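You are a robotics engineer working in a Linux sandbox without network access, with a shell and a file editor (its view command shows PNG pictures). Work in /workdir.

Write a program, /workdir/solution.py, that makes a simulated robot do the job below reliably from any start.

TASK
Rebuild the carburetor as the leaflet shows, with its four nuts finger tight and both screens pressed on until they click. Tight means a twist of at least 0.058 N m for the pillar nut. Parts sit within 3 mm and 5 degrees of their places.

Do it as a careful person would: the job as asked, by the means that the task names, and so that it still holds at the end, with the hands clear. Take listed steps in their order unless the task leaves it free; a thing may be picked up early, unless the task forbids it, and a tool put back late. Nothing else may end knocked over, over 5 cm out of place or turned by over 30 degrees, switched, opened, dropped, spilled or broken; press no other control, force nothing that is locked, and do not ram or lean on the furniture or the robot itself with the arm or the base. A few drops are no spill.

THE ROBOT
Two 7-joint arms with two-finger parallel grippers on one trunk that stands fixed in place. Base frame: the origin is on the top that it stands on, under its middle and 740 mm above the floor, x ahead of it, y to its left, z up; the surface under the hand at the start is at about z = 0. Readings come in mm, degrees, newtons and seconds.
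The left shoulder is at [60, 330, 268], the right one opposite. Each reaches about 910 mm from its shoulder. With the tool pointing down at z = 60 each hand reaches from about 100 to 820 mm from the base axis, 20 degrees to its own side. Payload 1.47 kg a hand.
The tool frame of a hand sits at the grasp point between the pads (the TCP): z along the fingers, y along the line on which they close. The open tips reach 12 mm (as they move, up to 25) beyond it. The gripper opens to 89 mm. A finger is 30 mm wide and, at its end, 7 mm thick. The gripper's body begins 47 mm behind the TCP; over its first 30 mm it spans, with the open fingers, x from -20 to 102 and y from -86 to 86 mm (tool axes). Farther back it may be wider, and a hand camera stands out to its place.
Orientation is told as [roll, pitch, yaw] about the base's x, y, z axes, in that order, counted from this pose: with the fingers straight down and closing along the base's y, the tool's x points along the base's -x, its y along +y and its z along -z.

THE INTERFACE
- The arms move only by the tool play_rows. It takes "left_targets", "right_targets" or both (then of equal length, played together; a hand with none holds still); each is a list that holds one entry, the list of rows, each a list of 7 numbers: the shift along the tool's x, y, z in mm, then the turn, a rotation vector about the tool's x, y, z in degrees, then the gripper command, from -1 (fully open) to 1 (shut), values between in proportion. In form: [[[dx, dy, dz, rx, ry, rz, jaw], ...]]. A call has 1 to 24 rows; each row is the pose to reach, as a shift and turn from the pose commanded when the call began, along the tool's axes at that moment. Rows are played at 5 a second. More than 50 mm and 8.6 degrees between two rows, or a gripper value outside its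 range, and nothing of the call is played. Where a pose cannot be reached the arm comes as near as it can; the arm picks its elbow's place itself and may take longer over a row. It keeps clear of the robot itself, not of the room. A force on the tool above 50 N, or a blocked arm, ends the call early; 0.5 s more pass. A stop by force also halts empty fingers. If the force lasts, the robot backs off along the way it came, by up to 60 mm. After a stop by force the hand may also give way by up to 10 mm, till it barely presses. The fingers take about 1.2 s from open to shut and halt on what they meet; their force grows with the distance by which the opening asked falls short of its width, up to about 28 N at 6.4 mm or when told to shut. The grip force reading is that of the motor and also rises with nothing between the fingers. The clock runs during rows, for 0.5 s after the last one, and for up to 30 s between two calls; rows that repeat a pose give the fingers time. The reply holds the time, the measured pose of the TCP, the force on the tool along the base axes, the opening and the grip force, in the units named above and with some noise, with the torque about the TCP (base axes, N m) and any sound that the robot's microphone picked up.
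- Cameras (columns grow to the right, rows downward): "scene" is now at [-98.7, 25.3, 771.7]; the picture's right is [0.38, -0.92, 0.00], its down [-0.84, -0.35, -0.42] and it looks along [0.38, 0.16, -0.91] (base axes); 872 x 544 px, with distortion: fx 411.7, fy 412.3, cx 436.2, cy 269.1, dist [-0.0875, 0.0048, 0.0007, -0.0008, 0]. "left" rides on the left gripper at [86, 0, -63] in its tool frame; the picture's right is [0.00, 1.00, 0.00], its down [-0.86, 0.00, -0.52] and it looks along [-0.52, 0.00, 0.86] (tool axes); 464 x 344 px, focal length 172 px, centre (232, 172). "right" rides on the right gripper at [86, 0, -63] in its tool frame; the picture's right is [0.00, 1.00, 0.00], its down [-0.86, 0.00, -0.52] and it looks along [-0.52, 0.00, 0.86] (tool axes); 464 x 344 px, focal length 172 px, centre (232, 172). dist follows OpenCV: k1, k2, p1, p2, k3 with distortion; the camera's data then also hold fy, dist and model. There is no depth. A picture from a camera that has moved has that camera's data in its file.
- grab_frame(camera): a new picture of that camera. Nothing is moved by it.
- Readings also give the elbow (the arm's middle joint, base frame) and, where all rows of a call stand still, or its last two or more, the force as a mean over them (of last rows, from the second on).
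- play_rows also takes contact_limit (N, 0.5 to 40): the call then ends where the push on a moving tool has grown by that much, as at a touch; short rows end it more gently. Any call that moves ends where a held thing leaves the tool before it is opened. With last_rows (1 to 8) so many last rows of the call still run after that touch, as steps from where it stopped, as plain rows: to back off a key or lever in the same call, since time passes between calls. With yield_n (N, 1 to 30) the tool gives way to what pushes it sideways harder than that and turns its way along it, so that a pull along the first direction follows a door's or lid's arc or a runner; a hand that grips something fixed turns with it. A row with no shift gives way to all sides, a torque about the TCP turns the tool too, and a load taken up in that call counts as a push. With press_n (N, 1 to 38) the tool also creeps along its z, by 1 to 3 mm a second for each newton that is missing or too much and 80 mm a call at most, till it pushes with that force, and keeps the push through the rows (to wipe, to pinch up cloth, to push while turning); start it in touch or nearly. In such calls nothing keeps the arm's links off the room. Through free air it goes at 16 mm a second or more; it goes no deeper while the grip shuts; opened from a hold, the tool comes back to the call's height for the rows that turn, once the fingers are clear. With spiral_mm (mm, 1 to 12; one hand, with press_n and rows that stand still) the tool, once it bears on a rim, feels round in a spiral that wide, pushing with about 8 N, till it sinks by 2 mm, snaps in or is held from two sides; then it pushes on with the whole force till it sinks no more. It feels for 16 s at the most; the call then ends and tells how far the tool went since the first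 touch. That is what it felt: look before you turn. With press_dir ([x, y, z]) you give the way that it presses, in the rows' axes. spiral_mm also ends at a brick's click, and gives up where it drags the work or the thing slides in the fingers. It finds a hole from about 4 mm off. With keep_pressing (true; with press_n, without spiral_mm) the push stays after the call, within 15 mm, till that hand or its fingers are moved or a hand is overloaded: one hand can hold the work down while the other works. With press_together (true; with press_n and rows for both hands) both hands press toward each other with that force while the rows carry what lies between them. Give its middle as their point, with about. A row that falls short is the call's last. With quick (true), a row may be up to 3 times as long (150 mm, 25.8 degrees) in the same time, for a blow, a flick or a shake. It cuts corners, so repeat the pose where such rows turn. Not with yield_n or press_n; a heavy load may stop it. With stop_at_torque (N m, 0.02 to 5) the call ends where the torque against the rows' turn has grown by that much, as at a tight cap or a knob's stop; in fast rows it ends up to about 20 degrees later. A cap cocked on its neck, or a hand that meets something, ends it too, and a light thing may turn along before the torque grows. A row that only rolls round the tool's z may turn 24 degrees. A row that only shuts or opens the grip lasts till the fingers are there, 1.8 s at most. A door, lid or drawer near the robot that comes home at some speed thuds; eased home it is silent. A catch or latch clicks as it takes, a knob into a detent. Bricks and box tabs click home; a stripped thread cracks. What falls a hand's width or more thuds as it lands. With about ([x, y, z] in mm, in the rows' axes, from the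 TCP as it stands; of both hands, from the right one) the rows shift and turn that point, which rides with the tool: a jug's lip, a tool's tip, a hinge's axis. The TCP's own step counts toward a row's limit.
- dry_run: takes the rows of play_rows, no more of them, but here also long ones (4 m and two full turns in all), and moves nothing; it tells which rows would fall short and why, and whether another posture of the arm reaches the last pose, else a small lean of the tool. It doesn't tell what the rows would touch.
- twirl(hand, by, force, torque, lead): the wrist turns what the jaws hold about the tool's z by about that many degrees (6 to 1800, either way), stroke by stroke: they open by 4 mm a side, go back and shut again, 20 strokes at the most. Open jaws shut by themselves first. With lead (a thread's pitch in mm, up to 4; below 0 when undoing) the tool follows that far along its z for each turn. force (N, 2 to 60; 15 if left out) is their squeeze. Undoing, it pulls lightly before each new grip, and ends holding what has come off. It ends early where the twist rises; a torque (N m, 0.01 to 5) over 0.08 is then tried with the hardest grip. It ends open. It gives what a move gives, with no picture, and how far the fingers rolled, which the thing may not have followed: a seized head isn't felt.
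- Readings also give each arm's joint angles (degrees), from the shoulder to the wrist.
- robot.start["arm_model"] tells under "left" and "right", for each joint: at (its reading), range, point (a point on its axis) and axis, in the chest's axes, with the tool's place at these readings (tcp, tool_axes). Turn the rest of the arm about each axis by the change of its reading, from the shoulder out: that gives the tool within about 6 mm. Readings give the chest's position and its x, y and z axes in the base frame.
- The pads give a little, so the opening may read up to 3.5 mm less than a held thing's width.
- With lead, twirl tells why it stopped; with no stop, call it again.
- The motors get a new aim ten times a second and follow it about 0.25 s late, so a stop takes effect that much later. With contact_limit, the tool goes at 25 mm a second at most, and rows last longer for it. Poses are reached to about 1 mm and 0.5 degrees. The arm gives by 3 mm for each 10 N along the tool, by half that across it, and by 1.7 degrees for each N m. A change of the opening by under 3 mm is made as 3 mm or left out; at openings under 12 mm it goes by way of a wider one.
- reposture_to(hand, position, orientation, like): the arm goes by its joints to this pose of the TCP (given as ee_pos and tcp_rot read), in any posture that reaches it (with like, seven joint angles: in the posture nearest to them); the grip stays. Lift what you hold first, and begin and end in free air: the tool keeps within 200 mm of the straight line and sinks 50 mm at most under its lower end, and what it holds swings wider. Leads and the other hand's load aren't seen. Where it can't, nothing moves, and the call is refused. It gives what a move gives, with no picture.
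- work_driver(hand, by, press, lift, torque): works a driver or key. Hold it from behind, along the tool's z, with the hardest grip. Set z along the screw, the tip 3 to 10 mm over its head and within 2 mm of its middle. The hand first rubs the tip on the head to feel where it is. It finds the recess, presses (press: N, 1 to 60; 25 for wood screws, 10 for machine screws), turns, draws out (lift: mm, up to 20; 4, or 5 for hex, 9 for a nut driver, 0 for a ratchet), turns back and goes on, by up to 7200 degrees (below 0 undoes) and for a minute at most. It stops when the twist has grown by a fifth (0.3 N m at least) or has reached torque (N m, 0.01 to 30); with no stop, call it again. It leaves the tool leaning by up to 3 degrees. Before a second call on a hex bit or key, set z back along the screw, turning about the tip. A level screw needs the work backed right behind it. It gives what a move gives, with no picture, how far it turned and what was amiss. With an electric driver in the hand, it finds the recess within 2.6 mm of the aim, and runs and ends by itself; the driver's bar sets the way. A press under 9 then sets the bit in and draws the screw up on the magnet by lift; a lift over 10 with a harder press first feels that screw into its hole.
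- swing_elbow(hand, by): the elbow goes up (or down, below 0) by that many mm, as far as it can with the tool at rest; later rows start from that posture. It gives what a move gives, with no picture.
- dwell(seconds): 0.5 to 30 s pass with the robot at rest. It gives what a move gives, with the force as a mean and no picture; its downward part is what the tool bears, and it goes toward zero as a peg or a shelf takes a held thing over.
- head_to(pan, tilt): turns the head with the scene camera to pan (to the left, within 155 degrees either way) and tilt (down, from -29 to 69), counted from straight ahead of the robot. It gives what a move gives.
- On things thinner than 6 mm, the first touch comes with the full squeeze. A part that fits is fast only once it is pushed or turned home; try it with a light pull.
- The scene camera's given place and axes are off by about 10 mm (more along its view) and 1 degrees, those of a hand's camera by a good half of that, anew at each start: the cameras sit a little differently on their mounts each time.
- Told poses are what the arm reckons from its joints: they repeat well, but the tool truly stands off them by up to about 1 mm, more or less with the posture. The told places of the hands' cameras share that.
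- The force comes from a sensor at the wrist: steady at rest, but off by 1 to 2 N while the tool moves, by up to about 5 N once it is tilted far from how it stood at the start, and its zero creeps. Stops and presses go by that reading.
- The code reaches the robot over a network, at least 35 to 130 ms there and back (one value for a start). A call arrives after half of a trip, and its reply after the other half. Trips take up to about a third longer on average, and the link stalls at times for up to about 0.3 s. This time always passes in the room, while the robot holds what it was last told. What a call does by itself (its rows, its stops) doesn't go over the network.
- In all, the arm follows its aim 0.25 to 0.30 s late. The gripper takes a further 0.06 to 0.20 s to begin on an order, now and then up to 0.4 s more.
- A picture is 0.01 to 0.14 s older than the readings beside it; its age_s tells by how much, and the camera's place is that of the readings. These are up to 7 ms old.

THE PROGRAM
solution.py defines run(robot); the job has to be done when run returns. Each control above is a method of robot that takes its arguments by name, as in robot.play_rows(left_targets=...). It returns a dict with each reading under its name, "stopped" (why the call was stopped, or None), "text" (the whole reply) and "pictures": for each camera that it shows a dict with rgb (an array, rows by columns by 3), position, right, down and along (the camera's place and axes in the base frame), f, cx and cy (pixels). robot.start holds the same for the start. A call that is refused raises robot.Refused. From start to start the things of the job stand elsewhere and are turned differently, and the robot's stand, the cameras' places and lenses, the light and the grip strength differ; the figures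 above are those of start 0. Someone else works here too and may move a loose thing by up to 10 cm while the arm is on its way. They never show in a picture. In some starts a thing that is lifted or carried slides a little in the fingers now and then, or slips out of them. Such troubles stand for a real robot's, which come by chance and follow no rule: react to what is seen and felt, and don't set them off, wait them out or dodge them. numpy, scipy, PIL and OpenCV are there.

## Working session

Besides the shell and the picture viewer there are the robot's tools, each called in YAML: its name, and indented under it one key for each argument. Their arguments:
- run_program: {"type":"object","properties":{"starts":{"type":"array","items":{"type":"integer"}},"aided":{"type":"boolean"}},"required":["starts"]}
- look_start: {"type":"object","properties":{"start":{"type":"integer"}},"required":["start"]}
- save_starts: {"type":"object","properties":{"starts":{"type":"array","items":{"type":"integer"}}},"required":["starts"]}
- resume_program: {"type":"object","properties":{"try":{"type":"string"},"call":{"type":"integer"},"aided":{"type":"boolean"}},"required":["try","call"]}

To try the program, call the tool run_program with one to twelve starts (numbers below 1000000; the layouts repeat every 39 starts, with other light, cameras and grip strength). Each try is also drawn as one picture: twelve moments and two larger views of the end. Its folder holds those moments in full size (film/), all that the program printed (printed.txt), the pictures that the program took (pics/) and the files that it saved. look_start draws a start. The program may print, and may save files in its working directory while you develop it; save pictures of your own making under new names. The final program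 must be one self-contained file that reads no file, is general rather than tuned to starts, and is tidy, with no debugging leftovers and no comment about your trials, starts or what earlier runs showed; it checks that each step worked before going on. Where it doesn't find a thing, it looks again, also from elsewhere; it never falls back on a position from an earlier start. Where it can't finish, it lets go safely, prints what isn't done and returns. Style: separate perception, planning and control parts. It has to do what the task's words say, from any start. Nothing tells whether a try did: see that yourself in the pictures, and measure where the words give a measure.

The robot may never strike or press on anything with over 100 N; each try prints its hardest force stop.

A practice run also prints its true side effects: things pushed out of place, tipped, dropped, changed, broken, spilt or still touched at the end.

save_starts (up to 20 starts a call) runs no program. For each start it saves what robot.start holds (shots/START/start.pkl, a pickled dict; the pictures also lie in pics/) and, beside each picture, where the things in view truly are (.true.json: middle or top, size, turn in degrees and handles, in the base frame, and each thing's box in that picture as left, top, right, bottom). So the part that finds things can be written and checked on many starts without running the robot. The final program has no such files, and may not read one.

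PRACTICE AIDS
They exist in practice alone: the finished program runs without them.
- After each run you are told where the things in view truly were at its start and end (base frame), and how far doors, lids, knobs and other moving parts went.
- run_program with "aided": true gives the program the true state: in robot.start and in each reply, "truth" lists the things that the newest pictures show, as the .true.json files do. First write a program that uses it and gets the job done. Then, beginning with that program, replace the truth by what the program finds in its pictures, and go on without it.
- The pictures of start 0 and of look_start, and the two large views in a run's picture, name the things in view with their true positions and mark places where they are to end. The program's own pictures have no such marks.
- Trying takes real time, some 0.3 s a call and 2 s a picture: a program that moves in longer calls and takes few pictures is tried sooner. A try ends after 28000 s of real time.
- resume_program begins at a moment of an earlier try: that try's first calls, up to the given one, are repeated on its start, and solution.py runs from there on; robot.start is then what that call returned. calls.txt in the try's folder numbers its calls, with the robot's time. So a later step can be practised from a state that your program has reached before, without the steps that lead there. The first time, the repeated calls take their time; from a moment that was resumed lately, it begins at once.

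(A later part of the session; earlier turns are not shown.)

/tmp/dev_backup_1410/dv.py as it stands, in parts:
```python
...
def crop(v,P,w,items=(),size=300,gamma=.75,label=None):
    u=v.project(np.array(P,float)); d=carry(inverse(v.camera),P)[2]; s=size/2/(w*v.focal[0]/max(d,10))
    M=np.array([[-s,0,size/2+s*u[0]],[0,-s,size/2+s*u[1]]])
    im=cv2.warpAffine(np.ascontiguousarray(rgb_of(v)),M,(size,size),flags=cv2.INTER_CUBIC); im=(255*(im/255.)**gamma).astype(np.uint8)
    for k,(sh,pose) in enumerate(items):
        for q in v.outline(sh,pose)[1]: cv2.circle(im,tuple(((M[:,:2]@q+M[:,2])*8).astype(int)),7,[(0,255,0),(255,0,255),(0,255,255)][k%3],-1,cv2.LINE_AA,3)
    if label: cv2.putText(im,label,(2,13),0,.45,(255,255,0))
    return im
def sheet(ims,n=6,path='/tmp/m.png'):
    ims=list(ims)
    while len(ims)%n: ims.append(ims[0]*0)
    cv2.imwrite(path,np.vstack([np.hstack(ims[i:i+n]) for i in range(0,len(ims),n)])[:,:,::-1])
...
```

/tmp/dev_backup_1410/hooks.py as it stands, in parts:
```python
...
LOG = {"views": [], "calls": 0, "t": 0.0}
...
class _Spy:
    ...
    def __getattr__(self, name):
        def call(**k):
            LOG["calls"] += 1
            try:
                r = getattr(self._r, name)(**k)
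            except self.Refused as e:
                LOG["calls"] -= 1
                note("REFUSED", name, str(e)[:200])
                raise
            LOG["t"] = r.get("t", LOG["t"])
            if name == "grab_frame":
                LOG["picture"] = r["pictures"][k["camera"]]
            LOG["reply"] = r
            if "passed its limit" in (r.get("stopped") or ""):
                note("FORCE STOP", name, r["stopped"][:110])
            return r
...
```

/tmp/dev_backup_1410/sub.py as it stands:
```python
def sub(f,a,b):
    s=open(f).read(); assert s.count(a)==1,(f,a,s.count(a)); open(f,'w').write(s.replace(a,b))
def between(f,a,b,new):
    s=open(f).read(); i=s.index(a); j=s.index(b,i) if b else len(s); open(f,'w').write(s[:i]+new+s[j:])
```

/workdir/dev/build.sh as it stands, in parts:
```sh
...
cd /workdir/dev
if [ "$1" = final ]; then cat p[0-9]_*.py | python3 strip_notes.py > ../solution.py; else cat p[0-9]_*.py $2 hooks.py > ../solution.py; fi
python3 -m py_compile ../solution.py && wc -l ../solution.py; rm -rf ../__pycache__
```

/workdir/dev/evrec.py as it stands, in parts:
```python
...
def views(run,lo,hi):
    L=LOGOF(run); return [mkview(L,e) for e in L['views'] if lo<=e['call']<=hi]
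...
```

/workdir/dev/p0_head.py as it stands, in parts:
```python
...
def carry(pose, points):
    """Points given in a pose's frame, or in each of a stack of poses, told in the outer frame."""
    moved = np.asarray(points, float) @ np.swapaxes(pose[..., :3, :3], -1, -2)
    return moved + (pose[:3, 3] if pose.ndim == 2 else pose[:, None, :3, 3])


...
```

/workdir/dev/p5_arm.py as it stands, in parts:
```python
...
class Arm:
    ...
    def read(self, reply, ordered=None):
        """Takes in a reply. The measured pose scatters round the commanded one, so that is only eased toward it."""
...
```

run_program:
  starts: [2,7,12,19,4,9]

```text
start 2: the program ran to its end; ended at 488 s after 239 calls; force stops 0; side effects: carb idle is still touched; picture: runs/036_start2/film.png
truly, at the start (base frame, mm): choke tube middle [184.0, -332.0, 13.0], turned 126.0 degrees; choke tube middle [328.0, -279.0, 13.0], turned 3.0 degrees; booster venturi middle [346.0, -166.0, 12.0], turned 166.0 degrees; booster venturi middle [535.0, -310.0, 12.0], turned 82.0 degrees; emulsion tube middle [461.0, -99.0, 28.0], turned -90.0 degrees; emulsion tube middle [461.0, -145.0, 28.0], turned -81.0 degrees; idle jet middle [291.0, -189.0, 14.0], turned 66.0 degrees; idle jet middle [208.0, -82.0, 14.0], turned 147.0 degrees; fuel float middle [164.0, -18.0, 17.0], turned 95.0 degrees; pump spring middle [402.0, -206.0, 10.0], turned -126.0 degrees; pump plunger middle [578.0, -245.0, 18.0], turned -173.0 degrees; carburetor cover middle [224.0, 194.0, 17.0], turned -164.0 degrees; air trumpet middle [190.0, 359.0, 18.0], turned 70.0 degrees; air trumpet middle [517.0, 384.0, 18.0], turned 28.0 degrees; pillar nut middle [381.0, 325.0, 25.0], turned -29.0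 degrees; pillar nut middle [435.0, 45.0, 25.0], turned 29.0 degrees
truly, at the end (base frame, mm): choke tube middle [184.0, -332.0, 13.0], turned 126.0 degrees; choke tube middle [328.0, -279.0, 13.0], turned 3.0 degrees; booster venturi middle [346.0, -166.0, 12.0], turned 166.0 degrees; booster venturi middle [535.0, -310.0, 12.0], turned 82.0 degrees; emulsion tube middle [461.0, -99.0, 28.0], turned -90.0 degrees; idle jet middle [270.0, -160.0, 4.0], turned -83.0 degrees; fuel float middle [164.0, -18.0, 17.0], turned 95.0 degrees; pump spring middle [402.0, -206.0, 10.0], turned -126.0 degrees; pump plunger middle [578.0, -245.0, 18.0], turned -173.0 degrees; carburetor cover middle [224.0, 194.0, 17.0], turned -164.0 degrees; air trumpet middle [190.0, 359.0, 18.0], turned 70.0 degrees; air trumpet middle [517.0, 384.0, 18.0], turned 28.0 degrees; pillar nut middle [381.0, 325.0, 25.0], turned -29.0 degrees; pillar nut middle [473.0, -13.0, 25.0], turned 173.0 degrees; pillar nut middle [345.0, 339.0, 25.0], turned 8.0 degrees; gauze screen middle [483.0, 114.0, 12.0], turned -108.0 degrees
Setback: the emulsion tube was dropped for practice.
Setback: the idle jet was dropped for practice.
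Setback: the idle jet was dropped for practice.
KeyError: 'right_gripper_force'

start 7: the program ran to its end; ended at 426 s after 201 calls; force stops 0; side effects: carb idle is still touched; picture: runs/036_start7/film.png
truly, at the start (base frame, mm): choke tube middle [137.0, 23.0, 13.0], turned 144.0 degrees; choke tube middle [316.0, -141.0, 13.0], turned 122.0 degrees; booster venturi middle [283.0, -315.0, 12.0], turned -40.0 degrees; booster venturi middle [150.0, -58.0, 12.0], turned 171.0 degrees; emulsion tube middle [409.0, -190.0, 28.0], turned -86.0 degrees; emulsion tube middle [413.0, -236.0, 28.0], turned -77.0 degrees; idle jet middle [180.0, -114.0, 14.0], turned 166.0 degrees; idle jet middle [466.0, -169.0, 14.0], turned 131.0 degrees; fuel float middle [136.0, -174.0, 17.0], turned 59.0 degrees; pump spring middle [500.0, -293.0, 10.0], turned -110.0 degrees; pump plunger middle [350.0, -245.0, 18.0], turned -37.0 degrees; carburetor cover middle [195.0, 164.0, 17.0], turned 53.0 degrees; air trumpet middle [244.0, 353.0, 18.0], turned -89.0 degrees; air trumpet middle [373.0, 367.0, 18.0], turned 167.0 degrees; pillar nut middle [327.0, 154.0, 25.0], turned 87.0 degrees; pillar nut middle [496.0, 267.0, 25.0], turned 105.0 degrees
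truly, at the end (base frame, mm): choke tube middle [137.0, 23.0, 13.0], turned 144.0 degrees; choke tube middle [316.0, -141.0, 13.0], turned 122.0 degrees; booster venturi middle [283.0, -315.0, 12.0], turned -40.0 degrees; booster venturi middle [150.0, -58.0, 12.0], turned 171.0 degrees; emulsion tube middle [409.0, -190.0, 28.0], turned -86.0 degrees; emulsion tube middle [272.0, -14.0, 93.0], turned -16.0 degrees; idle jet middle [241.0, -15.0, 103.0], turned -165.0 degrees; idle jet middle [435.0, -116.0, 4.0], turned 174.0 degrees; fuel float middle [136.0, -174.0, 17.0], turned 59.0 degrees; pump spring middle [500.0, -293.0, 10.0], turned -110.0 degrees; pump plunger middle [350.0, -245.0, 18.0], turned -37.0 degrees; carburetor cover middle [195.0, 164.0, 17.0], turned 53.0 degrees; air trumpet middle [244.0, 353.0, 18.0], turned -89.0 degrees; air trumpet middle [373.0, 367.0, 18.0], turned 167.0 degrees; pillar nut middle [327.0, 154.0, 25.0], turned 87.0 degrees; pillar nut middle [496.0, 267.0, 25.0], turned 105.0 degrees
Setback: the emulsion tube was dropped for practice.
Setback: the idle jet was dropped for practice.
KeyError: 'right_gripper_force'

start 12: the program ran to its end; ended at 1815 s after 717 calls; force stops 0; side effects: none; picture: runs/036_start12/film.png
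truly, at the start (base frame, mm): choke tube middle [433.0, 150.0, 13.0], turned 0.0 degrees; choke tube middle [258.0, 38.0, 13.0], turned -37.0 degrees; booster venturi middle [463.0, 351.0, 12.0], turned 167.0 degrees; booster venturi middle [426.0, -131.0, 12.0], turned -165.0 degrees; emulsion tube middle [476.0, 88.0, 28.0], turned -85.0 degrees; emulsion tube middle [481.0, 42.0, 28.0], turned -76.0 degrees; idle jet middle [399.0, 73.0, 14.0], turned -51.0 degrees; fuel float middle [374.0, -17.0, 17.0], turned 30.0 degrees; pump spring middle [170.0, -74.0, 10.0], turned -55.0 degrees; pump plunger middle [252.0, -89.0, 18.0], turned -175.0 degrees; carburetor cover middle [268.0, 425.0, 17.0], turned -1.0 degrees; air trumpet middle [142.0, 230.0, 18.0], turned 173.0 degrees; air trumpet middle [464.0, 571.0, 18.0], turned -5.0 degrees; pillar nut middle [558.0, 485.0, 25.0], turned -42.0 degrees; pillar nut middle [382.0, 508.0, 25.0], turned 107.0 degrees; pillar nut middle [421.0, 203.0, 25.0], turned 71.0 degrees
truly, at the end (base frame, mm): choke tube middle [434.0, 150.0, 13.0], turned -1.0 degrees; choke tube middle [258.0, 38.0, 13.0], turned -37.0 degrees; booster venturi middle [463.0, 351.0, 12.0], turned 167.0 degrees; booster venturi middle [426.0, -131.0, 12.0], turned -165.0 degrees; emulsion tube middle [476.0, 88.0, 28.0], turned -85.0 degrees; fuel float middle [374.0, -17.0, 17.0], turned 30.0 degrees; pump spring middle [170.0, -74.0, 10.0], turned -55.0 degrees; pump plunger middle [252.0, -89.0, 18.0], turned -175.0 degrees; carburetor cover middle [325.0, 224.0, 135.0], turned -90.0 degrees; air trumpet middle [142.0, 230.0, 18.0], turned 173.0 degrees; air trumpet middle [305.0, 270.0, 142.0], turned -89.0 degrees; pillar nut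 middle [558.0, 485.0, 25.0], turned -42.0 degrees; pillar nut middle [382.0, 508.0, 25.0], turned 107.0 degrees; pillar nut middle [121.0, 557.0, 25.0], turned -37.0 degrees; pillar nut middle [421.0, 203.0, 25.0], turned 71.0 degrees; gauze screen middle [286.0, 567.0, 12.0], turned -37.0 degrees
Setback: the emulsion tube was dropped for practice.
Setback: the idle jet was dropped for practice.
Setback: the idle jet can't be reached.
Setback: the idle jet can't be reached.
Setback: the idle jet can't be reached.
Setback: the idle jet can't be reached.
Setback: the idle jet can't be reached.
Setback: the idle jet can't be reached.
Setback: the idle jet can't be reached.
Setback: the idle jet can't be reached.
FAILED idle jet the idle jet could not be fitted
Setback: the trumpet was dropped for practice.

start 19: the program ran to its end; ended at 336 s after 157 calls; force stops 0; side effects: carb idle is still touched; picture: runs/036_start19/film.png
truly, at the start (base frame, mm): choke tube middle [482.0, 108.0, 13.0], turned -120.0 degrees; choke tube middle [204.0, -13.0, 13.0], turned -22.0 degrees; booster venturi middle [450.0, -284.0, 12.0], turned -101.0 degrees; booster venturi middle [329.0, -129.0, 12.0], turned 34.0 degrees; emulsion tube middle [457.0, -63.0, 28.0], turned -81.0 degrees; emulsion tube middle [464.0, -109.0, 28.0], turned -72.0 degrees; idle jet middle [521.0, -49.0, 14.0], turned -117.0 degrees; fuel float middle [341.0, -258.0, 17.0], turned -61.0 degrees; pump spring middle [322.0, -41.0, 10.0], turned -116.0 degrees; pump plunger middle [420.0, 5.0, 18.0], turned 169.0 degrees; carburetor cover middle [208.0, 248.0, 17.0], turned 9.0 degrees; air trumpet middle [202.0, 423.0, 18.0], turned -113.0 degrees; air trumpet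 middle [339.0, 428.0, 18.0], turned 124.0 degrees; pillar nut middle [460.0, 20.0, 25.0], turned -78.0 degrees; pillar nut middle [499.0, 224.0, 25.0], turned 76.0 degrees; pillar nut middle [330.0, 203.0, 25.0], turned -82.0 degrees
truly, at the end (base frame, mm): choke tube middle [482.0, 108.0, 13.0], turned -120.0 degrees; choke tube middle [204.0, -13.0, 13.0], turned -22.0 degrees; booster venturi middle [450.0, -284.0, 12.0], turned -101.0 degrees; booster venturi middle [329.0, -129.0, 12.0], turned 34.0 degrees; emulsion tube middle [322.0, 86.0, 93.0], turned -45.0 degrees; emulsion tube middle [464.0, -109.0, 28.0], turned -72.0 degrees; idle jet middle [291.0, 85.0, 103.0], turned -164.0 degrees; idle jet middle [393.0, -110.0, 4.0], turned -65.0 degrees; fuel float middle [341.0, -258.0, 17.0], turned -61.0 degrees; pump spring middle [322.0, -41.0, 10.0], turned -116.0 degrees; pump plunger middle [420.0, 5.0, 18.0], turned 169.0 degrees; carburetor cover middle [208.0, 248.0, 17.0], turned 9.0 degrees; air trumpet middle [202.0, 423.0, 18.0], turned -113.0 degrees; air trumpet middle [339.0, 428.0, 18.0], turned 124.0 degrees; pillar nut middle [460.0, 20.0, 25.0], turned -78.0 degrees; pillar nut middle [499.0, 224.0, 25.0], turned 76.0 degrees
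Setback: the idle jet was dropped for practice.
Setback: the idle jet was dropped for practice.
KeyError: 'right_gripper_force'

start 4: the program ran to its end; ended at 459 s after 210 calls; force stops 0; side effects: carb idle is still touched; picture: runs/036_start4/film.png
truly, at the start (base frame, mm): choke tube middle [182.0, 100.0, 13.0], turned 1.0 degrees; choke tube middle [210.0, -162.0, 13.0], turned 136.0 degrees; booster venturi middle [111.0, 36.0, 12.0], turned 149.0 degrees; booster venturi middle [506.0, -262.0, 12.0], turned -79.0 degrees; emulsion tube middle [458.0, -54.0, 28.0], turned -83.0 degrees; emulsion tube middle [464.0, -100.0, 28.0], turned -74.0 degrees; idle jet middle [310.0, -96.0, 14.0], turned -57.0 degrees; idle jet middle [436.0, -313.0, 14.0], turned -175.0 degrees; fuel float middle [322.0, -248.0, 17.0], turned 28.0 degrees; pump spring middle [277.0, -132.0, 10.0], turned -139.0 degrees; pump plunger middle [479.0, -334.0, 18.0], turned -97.0 degrees; carburetor cover middle [295.0, 224.0, 17.0], turned 91.0 degrees; air trumpet middle [572.0, 331.0, 18.0], turned 176.0 degrees; air trumpet middle [385.0, 422.0, 18.0], turned 39.0 degrees; pillar nut middle [184.0, 362.0, 25.0], turned -11.0 degrees; pillar nut middle [176.0, 293.0, 25.0], turned -13.0 degrees
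truly, at the end (base frame, mm): choke tube middle [182.0, 100.0, 13.0], turned 1.0 degrees; choke tube middle [210.0, -162.0, 13.0], turned 136.0 degrees; booster venturi middle [111.0, 36.0, 12.0], turned 149.0 degrees; booster venturi middle [506.0, -262.0, 12.0], turned -79.0 degrees; emulsion tube middle [322.0, 36.0, 93.0], turned -84.0 degrees; emulsion tube middle [464.0, -100.0, 28.0], turned -74.0 degrees; idle jet middle [291.0, 36.0, 103.0], turned 17.0 degrees; idle jet middle [421.0, -238.0, 4.0], turned -177.0 degrees; fuel float middle [322.0, -248.0, 17.0], turned 28.0 degrees; pump spring middle [277.0, -132.0, 10.0], turned -139.0 degrees; pump plunger middle [479.0, -334.0, 18.0], turned -97.0 degrees; carburetor cover middle [295.0, 224.0, 17.0], turned 91.0 degrees; air trumpet middle [572.0, 331.0, 18.0], turned 176.0 degrees; air trumpet middle [385.0, 422.0, 18.0], turned 39.0 degrees; pillar nut middle [184.0, 362.0, 25.0], turned -11.0 degrees; pillar nut middle [176.0, 293.0, 25.0], turned -13.0 degrees
Setback: the idle jet was dropped for practice.
Setback: the idle jet can't be reached.
KeyError: 'right_gripper_force'

start 9: the program ran to its end; ended at 497 s after 226 calls; force stops 0; side effects: carb idle is still touched; picture: runs/036_start9/film.png
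truly, at the start (base frame, mm): choke tube middle [117.0, -70.0, 13.0], turned -140.0 degrees; choke tube middle [247.0, -375.0, 13.0], turned 21.0 degrees; booster venturi middle [197.0, -227.0, 12.0], turned 138.0 degrees; booster venturi middle [407.0, -76.0, 12.0], turned -121.0 degrees; emulsion tube middle [452.0, -155.0, 28.0], turned -94.0 degrees; emulsion tube middle [449.0, -201.0, 28.0], turned -85.0 degrees; idle jet middle [183.0, -343.0, 14.0], turned 122.0 degrees; idle jet middle [216.0, -311.0, 14.0], turned -53.0 degrees; fuel float middle [279.0, -175.0, 17.0], turned -124.0 degrees; pump spring middle [160.0, -150.0, 10.0], turned -127.0 degrees; pump plunger middle [173.0, -98.0, 18.0], turned -18.0 degrees; carburetor cover middle [260.0, 172.0, 17.0], turned -90.0 degrees; air trumpet middle [193.0, 314.0, 18.0], turned -174.0 degrees; air trumpet middle [290.0, 380.0, 18.0], turned -11.0 degrees; pillar nut middle [540.0, 273.0, 25.0], turned 42.0 degrees; pillar nut middle [134.0, 127.0, 25.0], turned -154.0 degrees
truly, at the end (base frame, mm): choke tube middle [117.0, -70.0, 13.0], turned -140.0 degrees; choke tube middle [247.0, -375.0, 13.0], turned 21.0 degrees; booster venturi middle [197.0, -227.0, 12.0], turned 138.0 degrees; booster venturi middle [407.0, -76.0, 12.0], turned -121.0 degrees; emulsion tube middle [259.0, -68.0, 85.0], turned -31.0 degrees; emulsion tube middle [272.0, -15.0, 93.0], turned -45.0 degrees; idle jet middle [183.0, -343.0, 14.0], turned 122.0 degrees; idle jet middle [216.0, -311.0, 14.0], turned -53.0 degrees; fuel float middle [279.0, -175.0, 17.0], turned -124.0 degrees; pump spring middle [160.0, -150.0, 10.0], turned -127.0 degrees; pump plunger middle [173.0, -98.0, 18.0], turned -18.0 degrees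; carburetor cover middle [260.0, 172.0, 17.0], turned -90.0 degrees; air trumpet middle [193.0, 314.0, 18.0], turned -174.0 degrees; air trumpet middle [290.0, 380.0, 18.0], turned -11.0 degrees; pillar nut middle [540.0, 273.0, 25.0], turned 42.0 degrees; pillar nut middle [134.0, 127.0, 25.0], turned -154.0 degrees
Setback: the emulsion tube was dropped for practice.
Setback: one emulsion tube is nowhere to be seen.
KeyError: 'right_gripper_force'
```

```bash
cd /workdir/dev; python3 - <<'E'
exec(open('sub.py').read())
sub('hooks.py','''                LOG["picture"] = r["pictures"][k["camera"]]
            LOG["reply"] = r
''','''                LOG["picture"] = r["pictures"][k["camera"]]
            else:
                LOG["reply"] = r
''')
E
for s in 9 12 4; do echo == $s; grep -E "INJECTED|PRINT|suspects|recognise|FOUND|PLAN|DONE|INSPECT|pushed|gripped" ../runs/036_start$s/notes.txt | sed 's/np.float64//g; s/array//g' | grep -v "suspects .* \[\]" | cut -c1-150 | head -42; done
cat > /tmp/a.py <<'E'
exec(open('evrec.py').read())
ims=[]
for s in (2,7,19,4):
    V=views(f'036_start{s}',0,9999)[-2:]
    for v in V: ims.append(crop(v,carry(v.tool,(0,0,22)),28,size=360,label=f"{s} {v.call} gap {v.gap}"))
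sheet(ims,4)
E
python3 - < /tmp/a.py
```

```text
== 9
[66 108s] PLAN emulsion tube [ 452. -155.] right 8.48 0.03 lean 0 0 lead [ 0.  0. 30.] gap 23.0 to [272. -14.  88.] [  44.  -56.   23.  164.   20.   7
[71 145s]  gripped 10.5 27.4 [-0.1 -0.1  0.3] [-0.09  1.02  0.19]
[74 152s] INJECTED deck emulsion tube [279.8 -17.8 205.1]
[75 154s] PRINT Setback: the emulsion tube was dropped for practice.
[99 199s]   suspects emulsion tube [(0.19, ([157., 111.,   0.])), (0.17, ([ 434., -138.,    0.]))]
[99 199s]   suspects emulsion tube [(0.44, ([279., -18., 118.]))]
[105 222s]   recognise emulsion tube [279.18 -18.12 118.  ] 6 []
[112 244s]   recognise emulsion tube [156.62 110.51   0.  ] 2 [(0.04, 90), (0.03, 90)]
[116 252s]   recognise emulsion tube [ 433.7  -137.68    0.  ] 2 []
[142 302s]   suspects emulsion tube [(0.36, ([279., -18., 118.]))]
[142 302s]   suspects emulsion tube [(0.2, ([ 461., -289.,   22.]))]
[142 302s]   suspects emulsion tube [(0.26, ([456., 199.,  15.]))]
[146 324s]   recognise emulsion tube [455.65 199.05  15.21] 2 [(0.21, 0)]
[152 340s]   recognise emulsion tube [ 460.66 -289.31   21.58] 2 [(0.17, 0)]
[193 406s]   suspects emulsion tube [(0.24, ([ 430., -205.,   22.]))]
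[193 406s]   suspects emulsion tube [(0.31, ([456., 200.,  15.])), (0.18, ([455., 188.,  15.]))]
[200 448s]   recognise emulsion tube [ 430.39 -204.73   21.58] 2 [(0.22, 0), (0.03, 90), (-0.08, 89), (0.01, 90), (-0.09, 86)]
[200 448s] PRINT Setback: one emulsion tube is nowhere to be seen.
[202 452s] PLAN emulsion tube [ 449. -202.] right 8.5 0.02 lean 0 0 lead [ 0.  0. 30.] gap 23.0 to [272. -14.  88.] [ -8. -26.  20. 154.  11.  51. -42
[207 460s]  gripped 10.1 27.9 [ 0.9 -0.4  1. ] [-0.12  0.54 -0.36]
[219 481s] DONE emulsion tube
[220 481s] PLAN idle jet [ 216. -310.] right 3.72 1.03 lean 28 28 lead [ 0.  0. 33.] gap 21 to [ 345. -310.    0.] [ 14. -18.  40. 138.  14.  57. -45.
    note(" gripped", arm.gap, LOG["reply"][arm.side + "_gripper_force"], arm.force, arm.pose[:3, 3] - pick.pose()[:3, 3])
== 12
[69 117s] PLAN emulsion tube [481.  42.] right 8.47 0.01 lean 0 0 lead [ 0.  0. 30.] gap 23.0 to [322. 236.  88.] [107. -16. -45. 136. -13.  56. -20.]
[74 154s]  gripped 10.1 28.3 [ 0.  -0.1  0.2] [-0.37  0.07 -0.26]
[77 158s] INJECTED bench emulsion tube [441.9 109.  140. ]
[78 160s] PRINT Setback: the emulsion tube was dropped for practice.
[88 184s]   suspects emulsion tube [(0.5, ([470.,  62.,  22.])), (0.28, ([464.,  51.,  22.])), (0.23, ([467.,   3.,  22.])), (0.19, ([466.,  84.,  22.
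[88 184s]   suspects emulsion tube [(0.36, ([477.,  40.,   4.]))]
[92 194s]   recognise emulsion tube [470.07  61.57  21.65] 2 [(0.41, 0), (0.03, 90), (-0.0, 90)]
[99 213s]   recognise emulsion tube [476.96  40.37   4.  ] 2 [(-0.08, 71), (-0.08, 69)]
[103 218s]   recognise emulsion tube [463.53  50.52  21.65] 2 [(0.3, 0), (0.03, 90), (-0.05, 86), (-0.02, 90)]
[107 224s]   recognise emulsion tube [466.66   3.12  21.65] 2 [(0.03, 90), (-0.08, 88), (0.02, 90), (-0.08, 86)]
[141 282s]   suspects emulsion tube [(0.17, ([ 441., -148.,    0.]))]
[141 282s]   suspects emulsion tube [(0.62, ([470.,  62.,  22.]))]
[147 310s]   recognise emulsion tube [ 440.82 -148.16    0.  ] 2 [(0.12, 0), (0.15, 90)]
[193 386s]   suspects emulsion tube [(0.32, ([260., -89.,   0.]))]
[193 386s]   suspects emulsion tube [(0.6, ([470.,  62.,  22.]))]
[199 423s]   recognise emulsion tube [259.87 -89.4    0.  ] 2 []
[199 423s] FOUND emulsion tube [469.71  61.72  45.38] 0 0.41
[200 423s] PLAN emulsion tube [470.  62.] right 8.66 0.18 lean 0 0 lead [ 0.  0. 30.] gap 23.0 to [322. 236.  88.] [ 26. -42.  34. 174.  31.  47. -14.
[205 434s]  gripped 10.1 27.2 [ 0.3  0.1 -0.1] [ 0.18 -0.04 -0.16]
[216 454s] DONE emulsion tube
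[217 454s] PLAN idle jet [399.  73.] right 5.8 0.0 lean 0 0 lead [ 0.  0. 27.] gap 21.0 to [291. 236. 104.] [ 38.  38.  40.  79. -24.  72. -11.]
[222 466s]  gripped 8.2 28.1 [0.1 0.4 0.2] [ 0.07  0.35 -0.22]
[224 469s] INJECTED bench idle jet [382.5 108.9 172.8]
[225 471s] PRINT Setback: the idle jet was dropped for practice.
[244 507s]   suspects idle jet [(0.61, ([392., 151.,   0.])), (0.25, ([536.,  19.,   0.])), (0.25, ([280.,  47.,   0.]))]
[244 507s]   suspects idle jet [(0.31, ([314., 194., 118.])), (0.26, ([394., 194., 118.])), (0.24, ([310., 159., 118.])), (0.23, ([393., 239., 118.]))
[244 507s]   suspects idle jet [(0.36, ([488., -43.,  22.])), (0.32, ([484.,  -3.,  22.])), (0.26, ([468., -16.,  22.])), (0.2, ([469.,  41.,  22.]))]
[252 523s]   recognise idle jet [391.52 150.95   0.  ] 4 [(0.25, 0), (0.58, 89), (0.54, 89), (0.47, 82)]
[252 523s] FOUND idle jet [391.48 149.53   3.65] 89 0.58
[253 523s] PLAN idle jet [429. 289.] left 11.15 5.41 lean 0 0 lead [ 0.  0. 27.] gap 21.0 to [291. 236. 104.] [ 35.   6. -11. 136.   2.  38.  23.]
[259 536s]  gripped 8.2 28.2 [-0.6  0.1  1. ] [ 0.22 -0.22 -0.09]
[271 556s] DONE idle jet
[271 556s] PRINT Setback: the idle jet can't be reached.
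[292 628s]   suspects idle jet [(0.65, ([391., 149.,   0.])), (0.38, ([384., 269.,   0.])), (0.26, ([281.,  29.,   0.])), (0.23, ([280.,  42.,   0.]))
[292 628s]   suspects idle jet [(0.35, ([274., 309., 118.])), (0.23, ([368., 249., 118.])), (0.22, ([251., 244., 118.])), (0.22, ([338., 183., 118.]))
[292 628s]   suspects idle jet [(0.29, ([475.,  16.,  22.])), (0.19, ([478.,  46.,  22.])), (0.17, ([457.,  67.,  22.]))]
[302 654s]   recognise idle jet [391.48 149.26   0.  ] 4 [(0.29, 0), (0.56, 89), (0.49, 88), (0.52, 89), (0.49, 84)]
[302 654s] FOUND idle jet [391.51 150.1    3.65] 89 0.53
[302 654s] PRINT Setback: the idle jet can't be reached.
[323 722s]   suspects idle jet [(0.65, ([391., 149.,   0.])), (0.34, ([384., 261.,   0.])), (0.27, ([281.,  29.,   0.])), (0.23, ([408., 202.,   0.]))
[323 722s]   suspects idle jet [(0.4, ([274., 307., 118.])), (0.22, ([368., 249., 118.])), (0.21, ([303., 227., 118.])), (0.19, ([339., 183., 118.]))]
[323 722s]   suspects idle jet [(0.27, ([475.,  16.,  22.])), (0.23, ([462.,  17.,  22.]))]
== 4
[65 102s]   suspects pump spring [(0.36, ([ 514., -247.,    0.])), (0.31, ([ 280., -131.,    0.])), (0.3, ([335., 432.,   0.])), (0.28, ([ 504., -280.
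[65 102s]   suspects pump spring [(0.41, ([245., 177.,   6.])), (0.39, ([244., 155.,   6.])), (0.27, ([308., 224.,   6.])), (0.26, ([246., 225.,   6.]
[65 102s]   suspects pump spring [(0.22, ([449., -40.,  21.])), (0.18, ([ 477., -205.,   21.]))]
[65 102s]   suspects pump spring [(0.41, ([433., 222.,  15.])), (0.36, ([487., 234.,  15.])), (0.31, ([427., 284.,  15.])), (0.31, ([439., 235.,  15.]
[71 147s]   recognise pump spring [245.2  176.88   5.95] 2 [(0.17, 0), (0.34, 90), (0.26, 81), (0.34, 90), (0.26, 85)]
[75 154s]   recognise pump spring [432.73 222.4   15.  ] 2 [(0.1, 0), (0.41, 90), (0.34, 83), (0.39, 90), (0.33, 67)]
[79 160s]   recognise pump spring [244.39 155.14   5.95] 2 [(0.01, 0), (0.53, 90), (0.48, 61), (0.49, 90), (0.48, 59)]
[79 160s] FOUND pump spring [249.92 156.11  12.54] 90 0.53
[80 160s] PLAN emulsion tube [459. -55.] left 8.47 0.0 lean 0 0 lead [ 0.  0. 30.] gap 23.0 to [323.  36.  88.] [ 64. -28.  -2. 168.  -2.  40. 108.]
[85 172s]  gripped 10.0 28.2 [ 0.1 -0.7  0.6] [ 0.26 -0.06 -0.41]
[97 193s] DONE emulsion tube
[99 199s] PLAN idle jet [ 436. -313.] right 7.31 0.04 lean 0 0 lead [ 0.  0. 27.] gap 21.0 to [292.  36. 104.] [ 14. -25. -66. 109. -23.  82. -60.]
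[104 208s]  gripped 8.0 27.8 [ 0.3 -0.9  0.5] [-0.26 -0.38 -0.22]
[106 212s] INJECTED bench idle jet [ 418.7 -153.5   98.7]
[107 214s] PRINT Setback: the idle jet was dropped for practice.
[115 228s]   suspects idle jet [(0.59, ([311., -96.,   0.])), (0.46, ([ 433., -186.,    0.])), (0.34, ([ 280., -135.,    0.])), (0.25, ([ 540., -183.,
[115 228s]   suspects idle jet [(0.21, ([ 457., -135.,   21.])), (0.19, ([ 462., -175.,   21.])), (0.18, ([ 458., -155.,   21.])), (0.18, ([452., -95.
[119 238s]   recognise idle jet [310.81 -95.86   0.  ] 2 [(0.76, 0), (0.07, 89), (0.1, 89)]
[119 238s] FOUND idle jet [310.16 -96.12  14.2 ] 0 0.76
[120 238s] PLAN idle jet [310. -96.] right 11.69 5.7 lean 0 0 lead [ 0.  0. 27.] gap 21.0 to [292.  36. 104.] [ 72. -32. -35. 168. -28.  42.  17.]
[126 251s]  gripped 8.0 27.9 [ 0.7 -0.6  0.4] [0.32 0.1  0.18]
[138 271s] DONE idle jet
[138 271s] PRINT Setback: the idle jet can't be reached.
[145 315s]   suspects idle jet [(0.24, ([ 484., -266.,    0.])), (0.24, ([ 519., -249.,    0.])), (0.22, ([ 507., -284.,    0.])), (0.22, ([ 470., -33
[149 322s]   recognise idle jet [ 484.29 -265.51    0.  ] 2 [(0.18, 89), (0.19, 56), (0.23, 89), (0.22, 69)]
[155 337s]   recognise idle jet [ 519.05 -249.2     0.  ] 2 [(0.4, 0), (0.29, 89), (0.23, 82), (0.16, 89), (0.13, 68)]
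[159 343s]   recognise idle jet [ 506.82 -284.09    0.  ] 2 [(0.08, 0), (0.19, 89), (0.15, 60), (0.11, 89), (0.12, 80)]
[163 349s]   recognise idle jet [ 469.52 -330.36    0.  ] 2 [(0.12, 89), (0.02, 88), (0.12, 89)]
[183 393s]   suspects idle jet [(0.57, ([ 432., -187.,    0.])), (0.26, ([ 282., -134.,    0.])), (0.25, ([ 487., -265.,    0.])), (0.21, ([ 507., -23
[183 393s]   suspects idle jet [(0.2, ([ 460., -146.,   21.])), (0.17, ([ 444., -114.,   21.])), (0.17, ([ 478., -215.,   21.]))]
[189 413s]   recognise idle jet [ 432.31 -186.8     0.  ] 2 [(0.19, 0), (0.6, 89), (0.27, 89)]
[189 413s] FOUND idle jet [ 432.14 -186.69    3.65] 89 0.6
[190 413s] PLAN idle jet [ 432. -201.] right 16.53 6.52 lean 9 9 lead [ 0.  0. 21.] gap 15 to [ 421. -249.    3.] [-19. -16.  36. 157.  15.  37.   4.]
[196 431s]  gripped 8.0 27.5 [ 0.2 -0.3  0.8] [ 0.03 -0.12 -0.43]
[203 444s] PLAN idle jet [ 421. -249.] right 13.69 5.91 lean 29 60 lead [ 0.  0. 21.] gap 15 to [ 346. -310.    0.] [-53.  -0.  71. 146. -14.  38. 119
    note(" gripped", arm.gap, LOG["reply"][arm.side + "_gripper_force"], arm.force, arm.pose[:3, 3] - pick.pose()[:3, 3])
```

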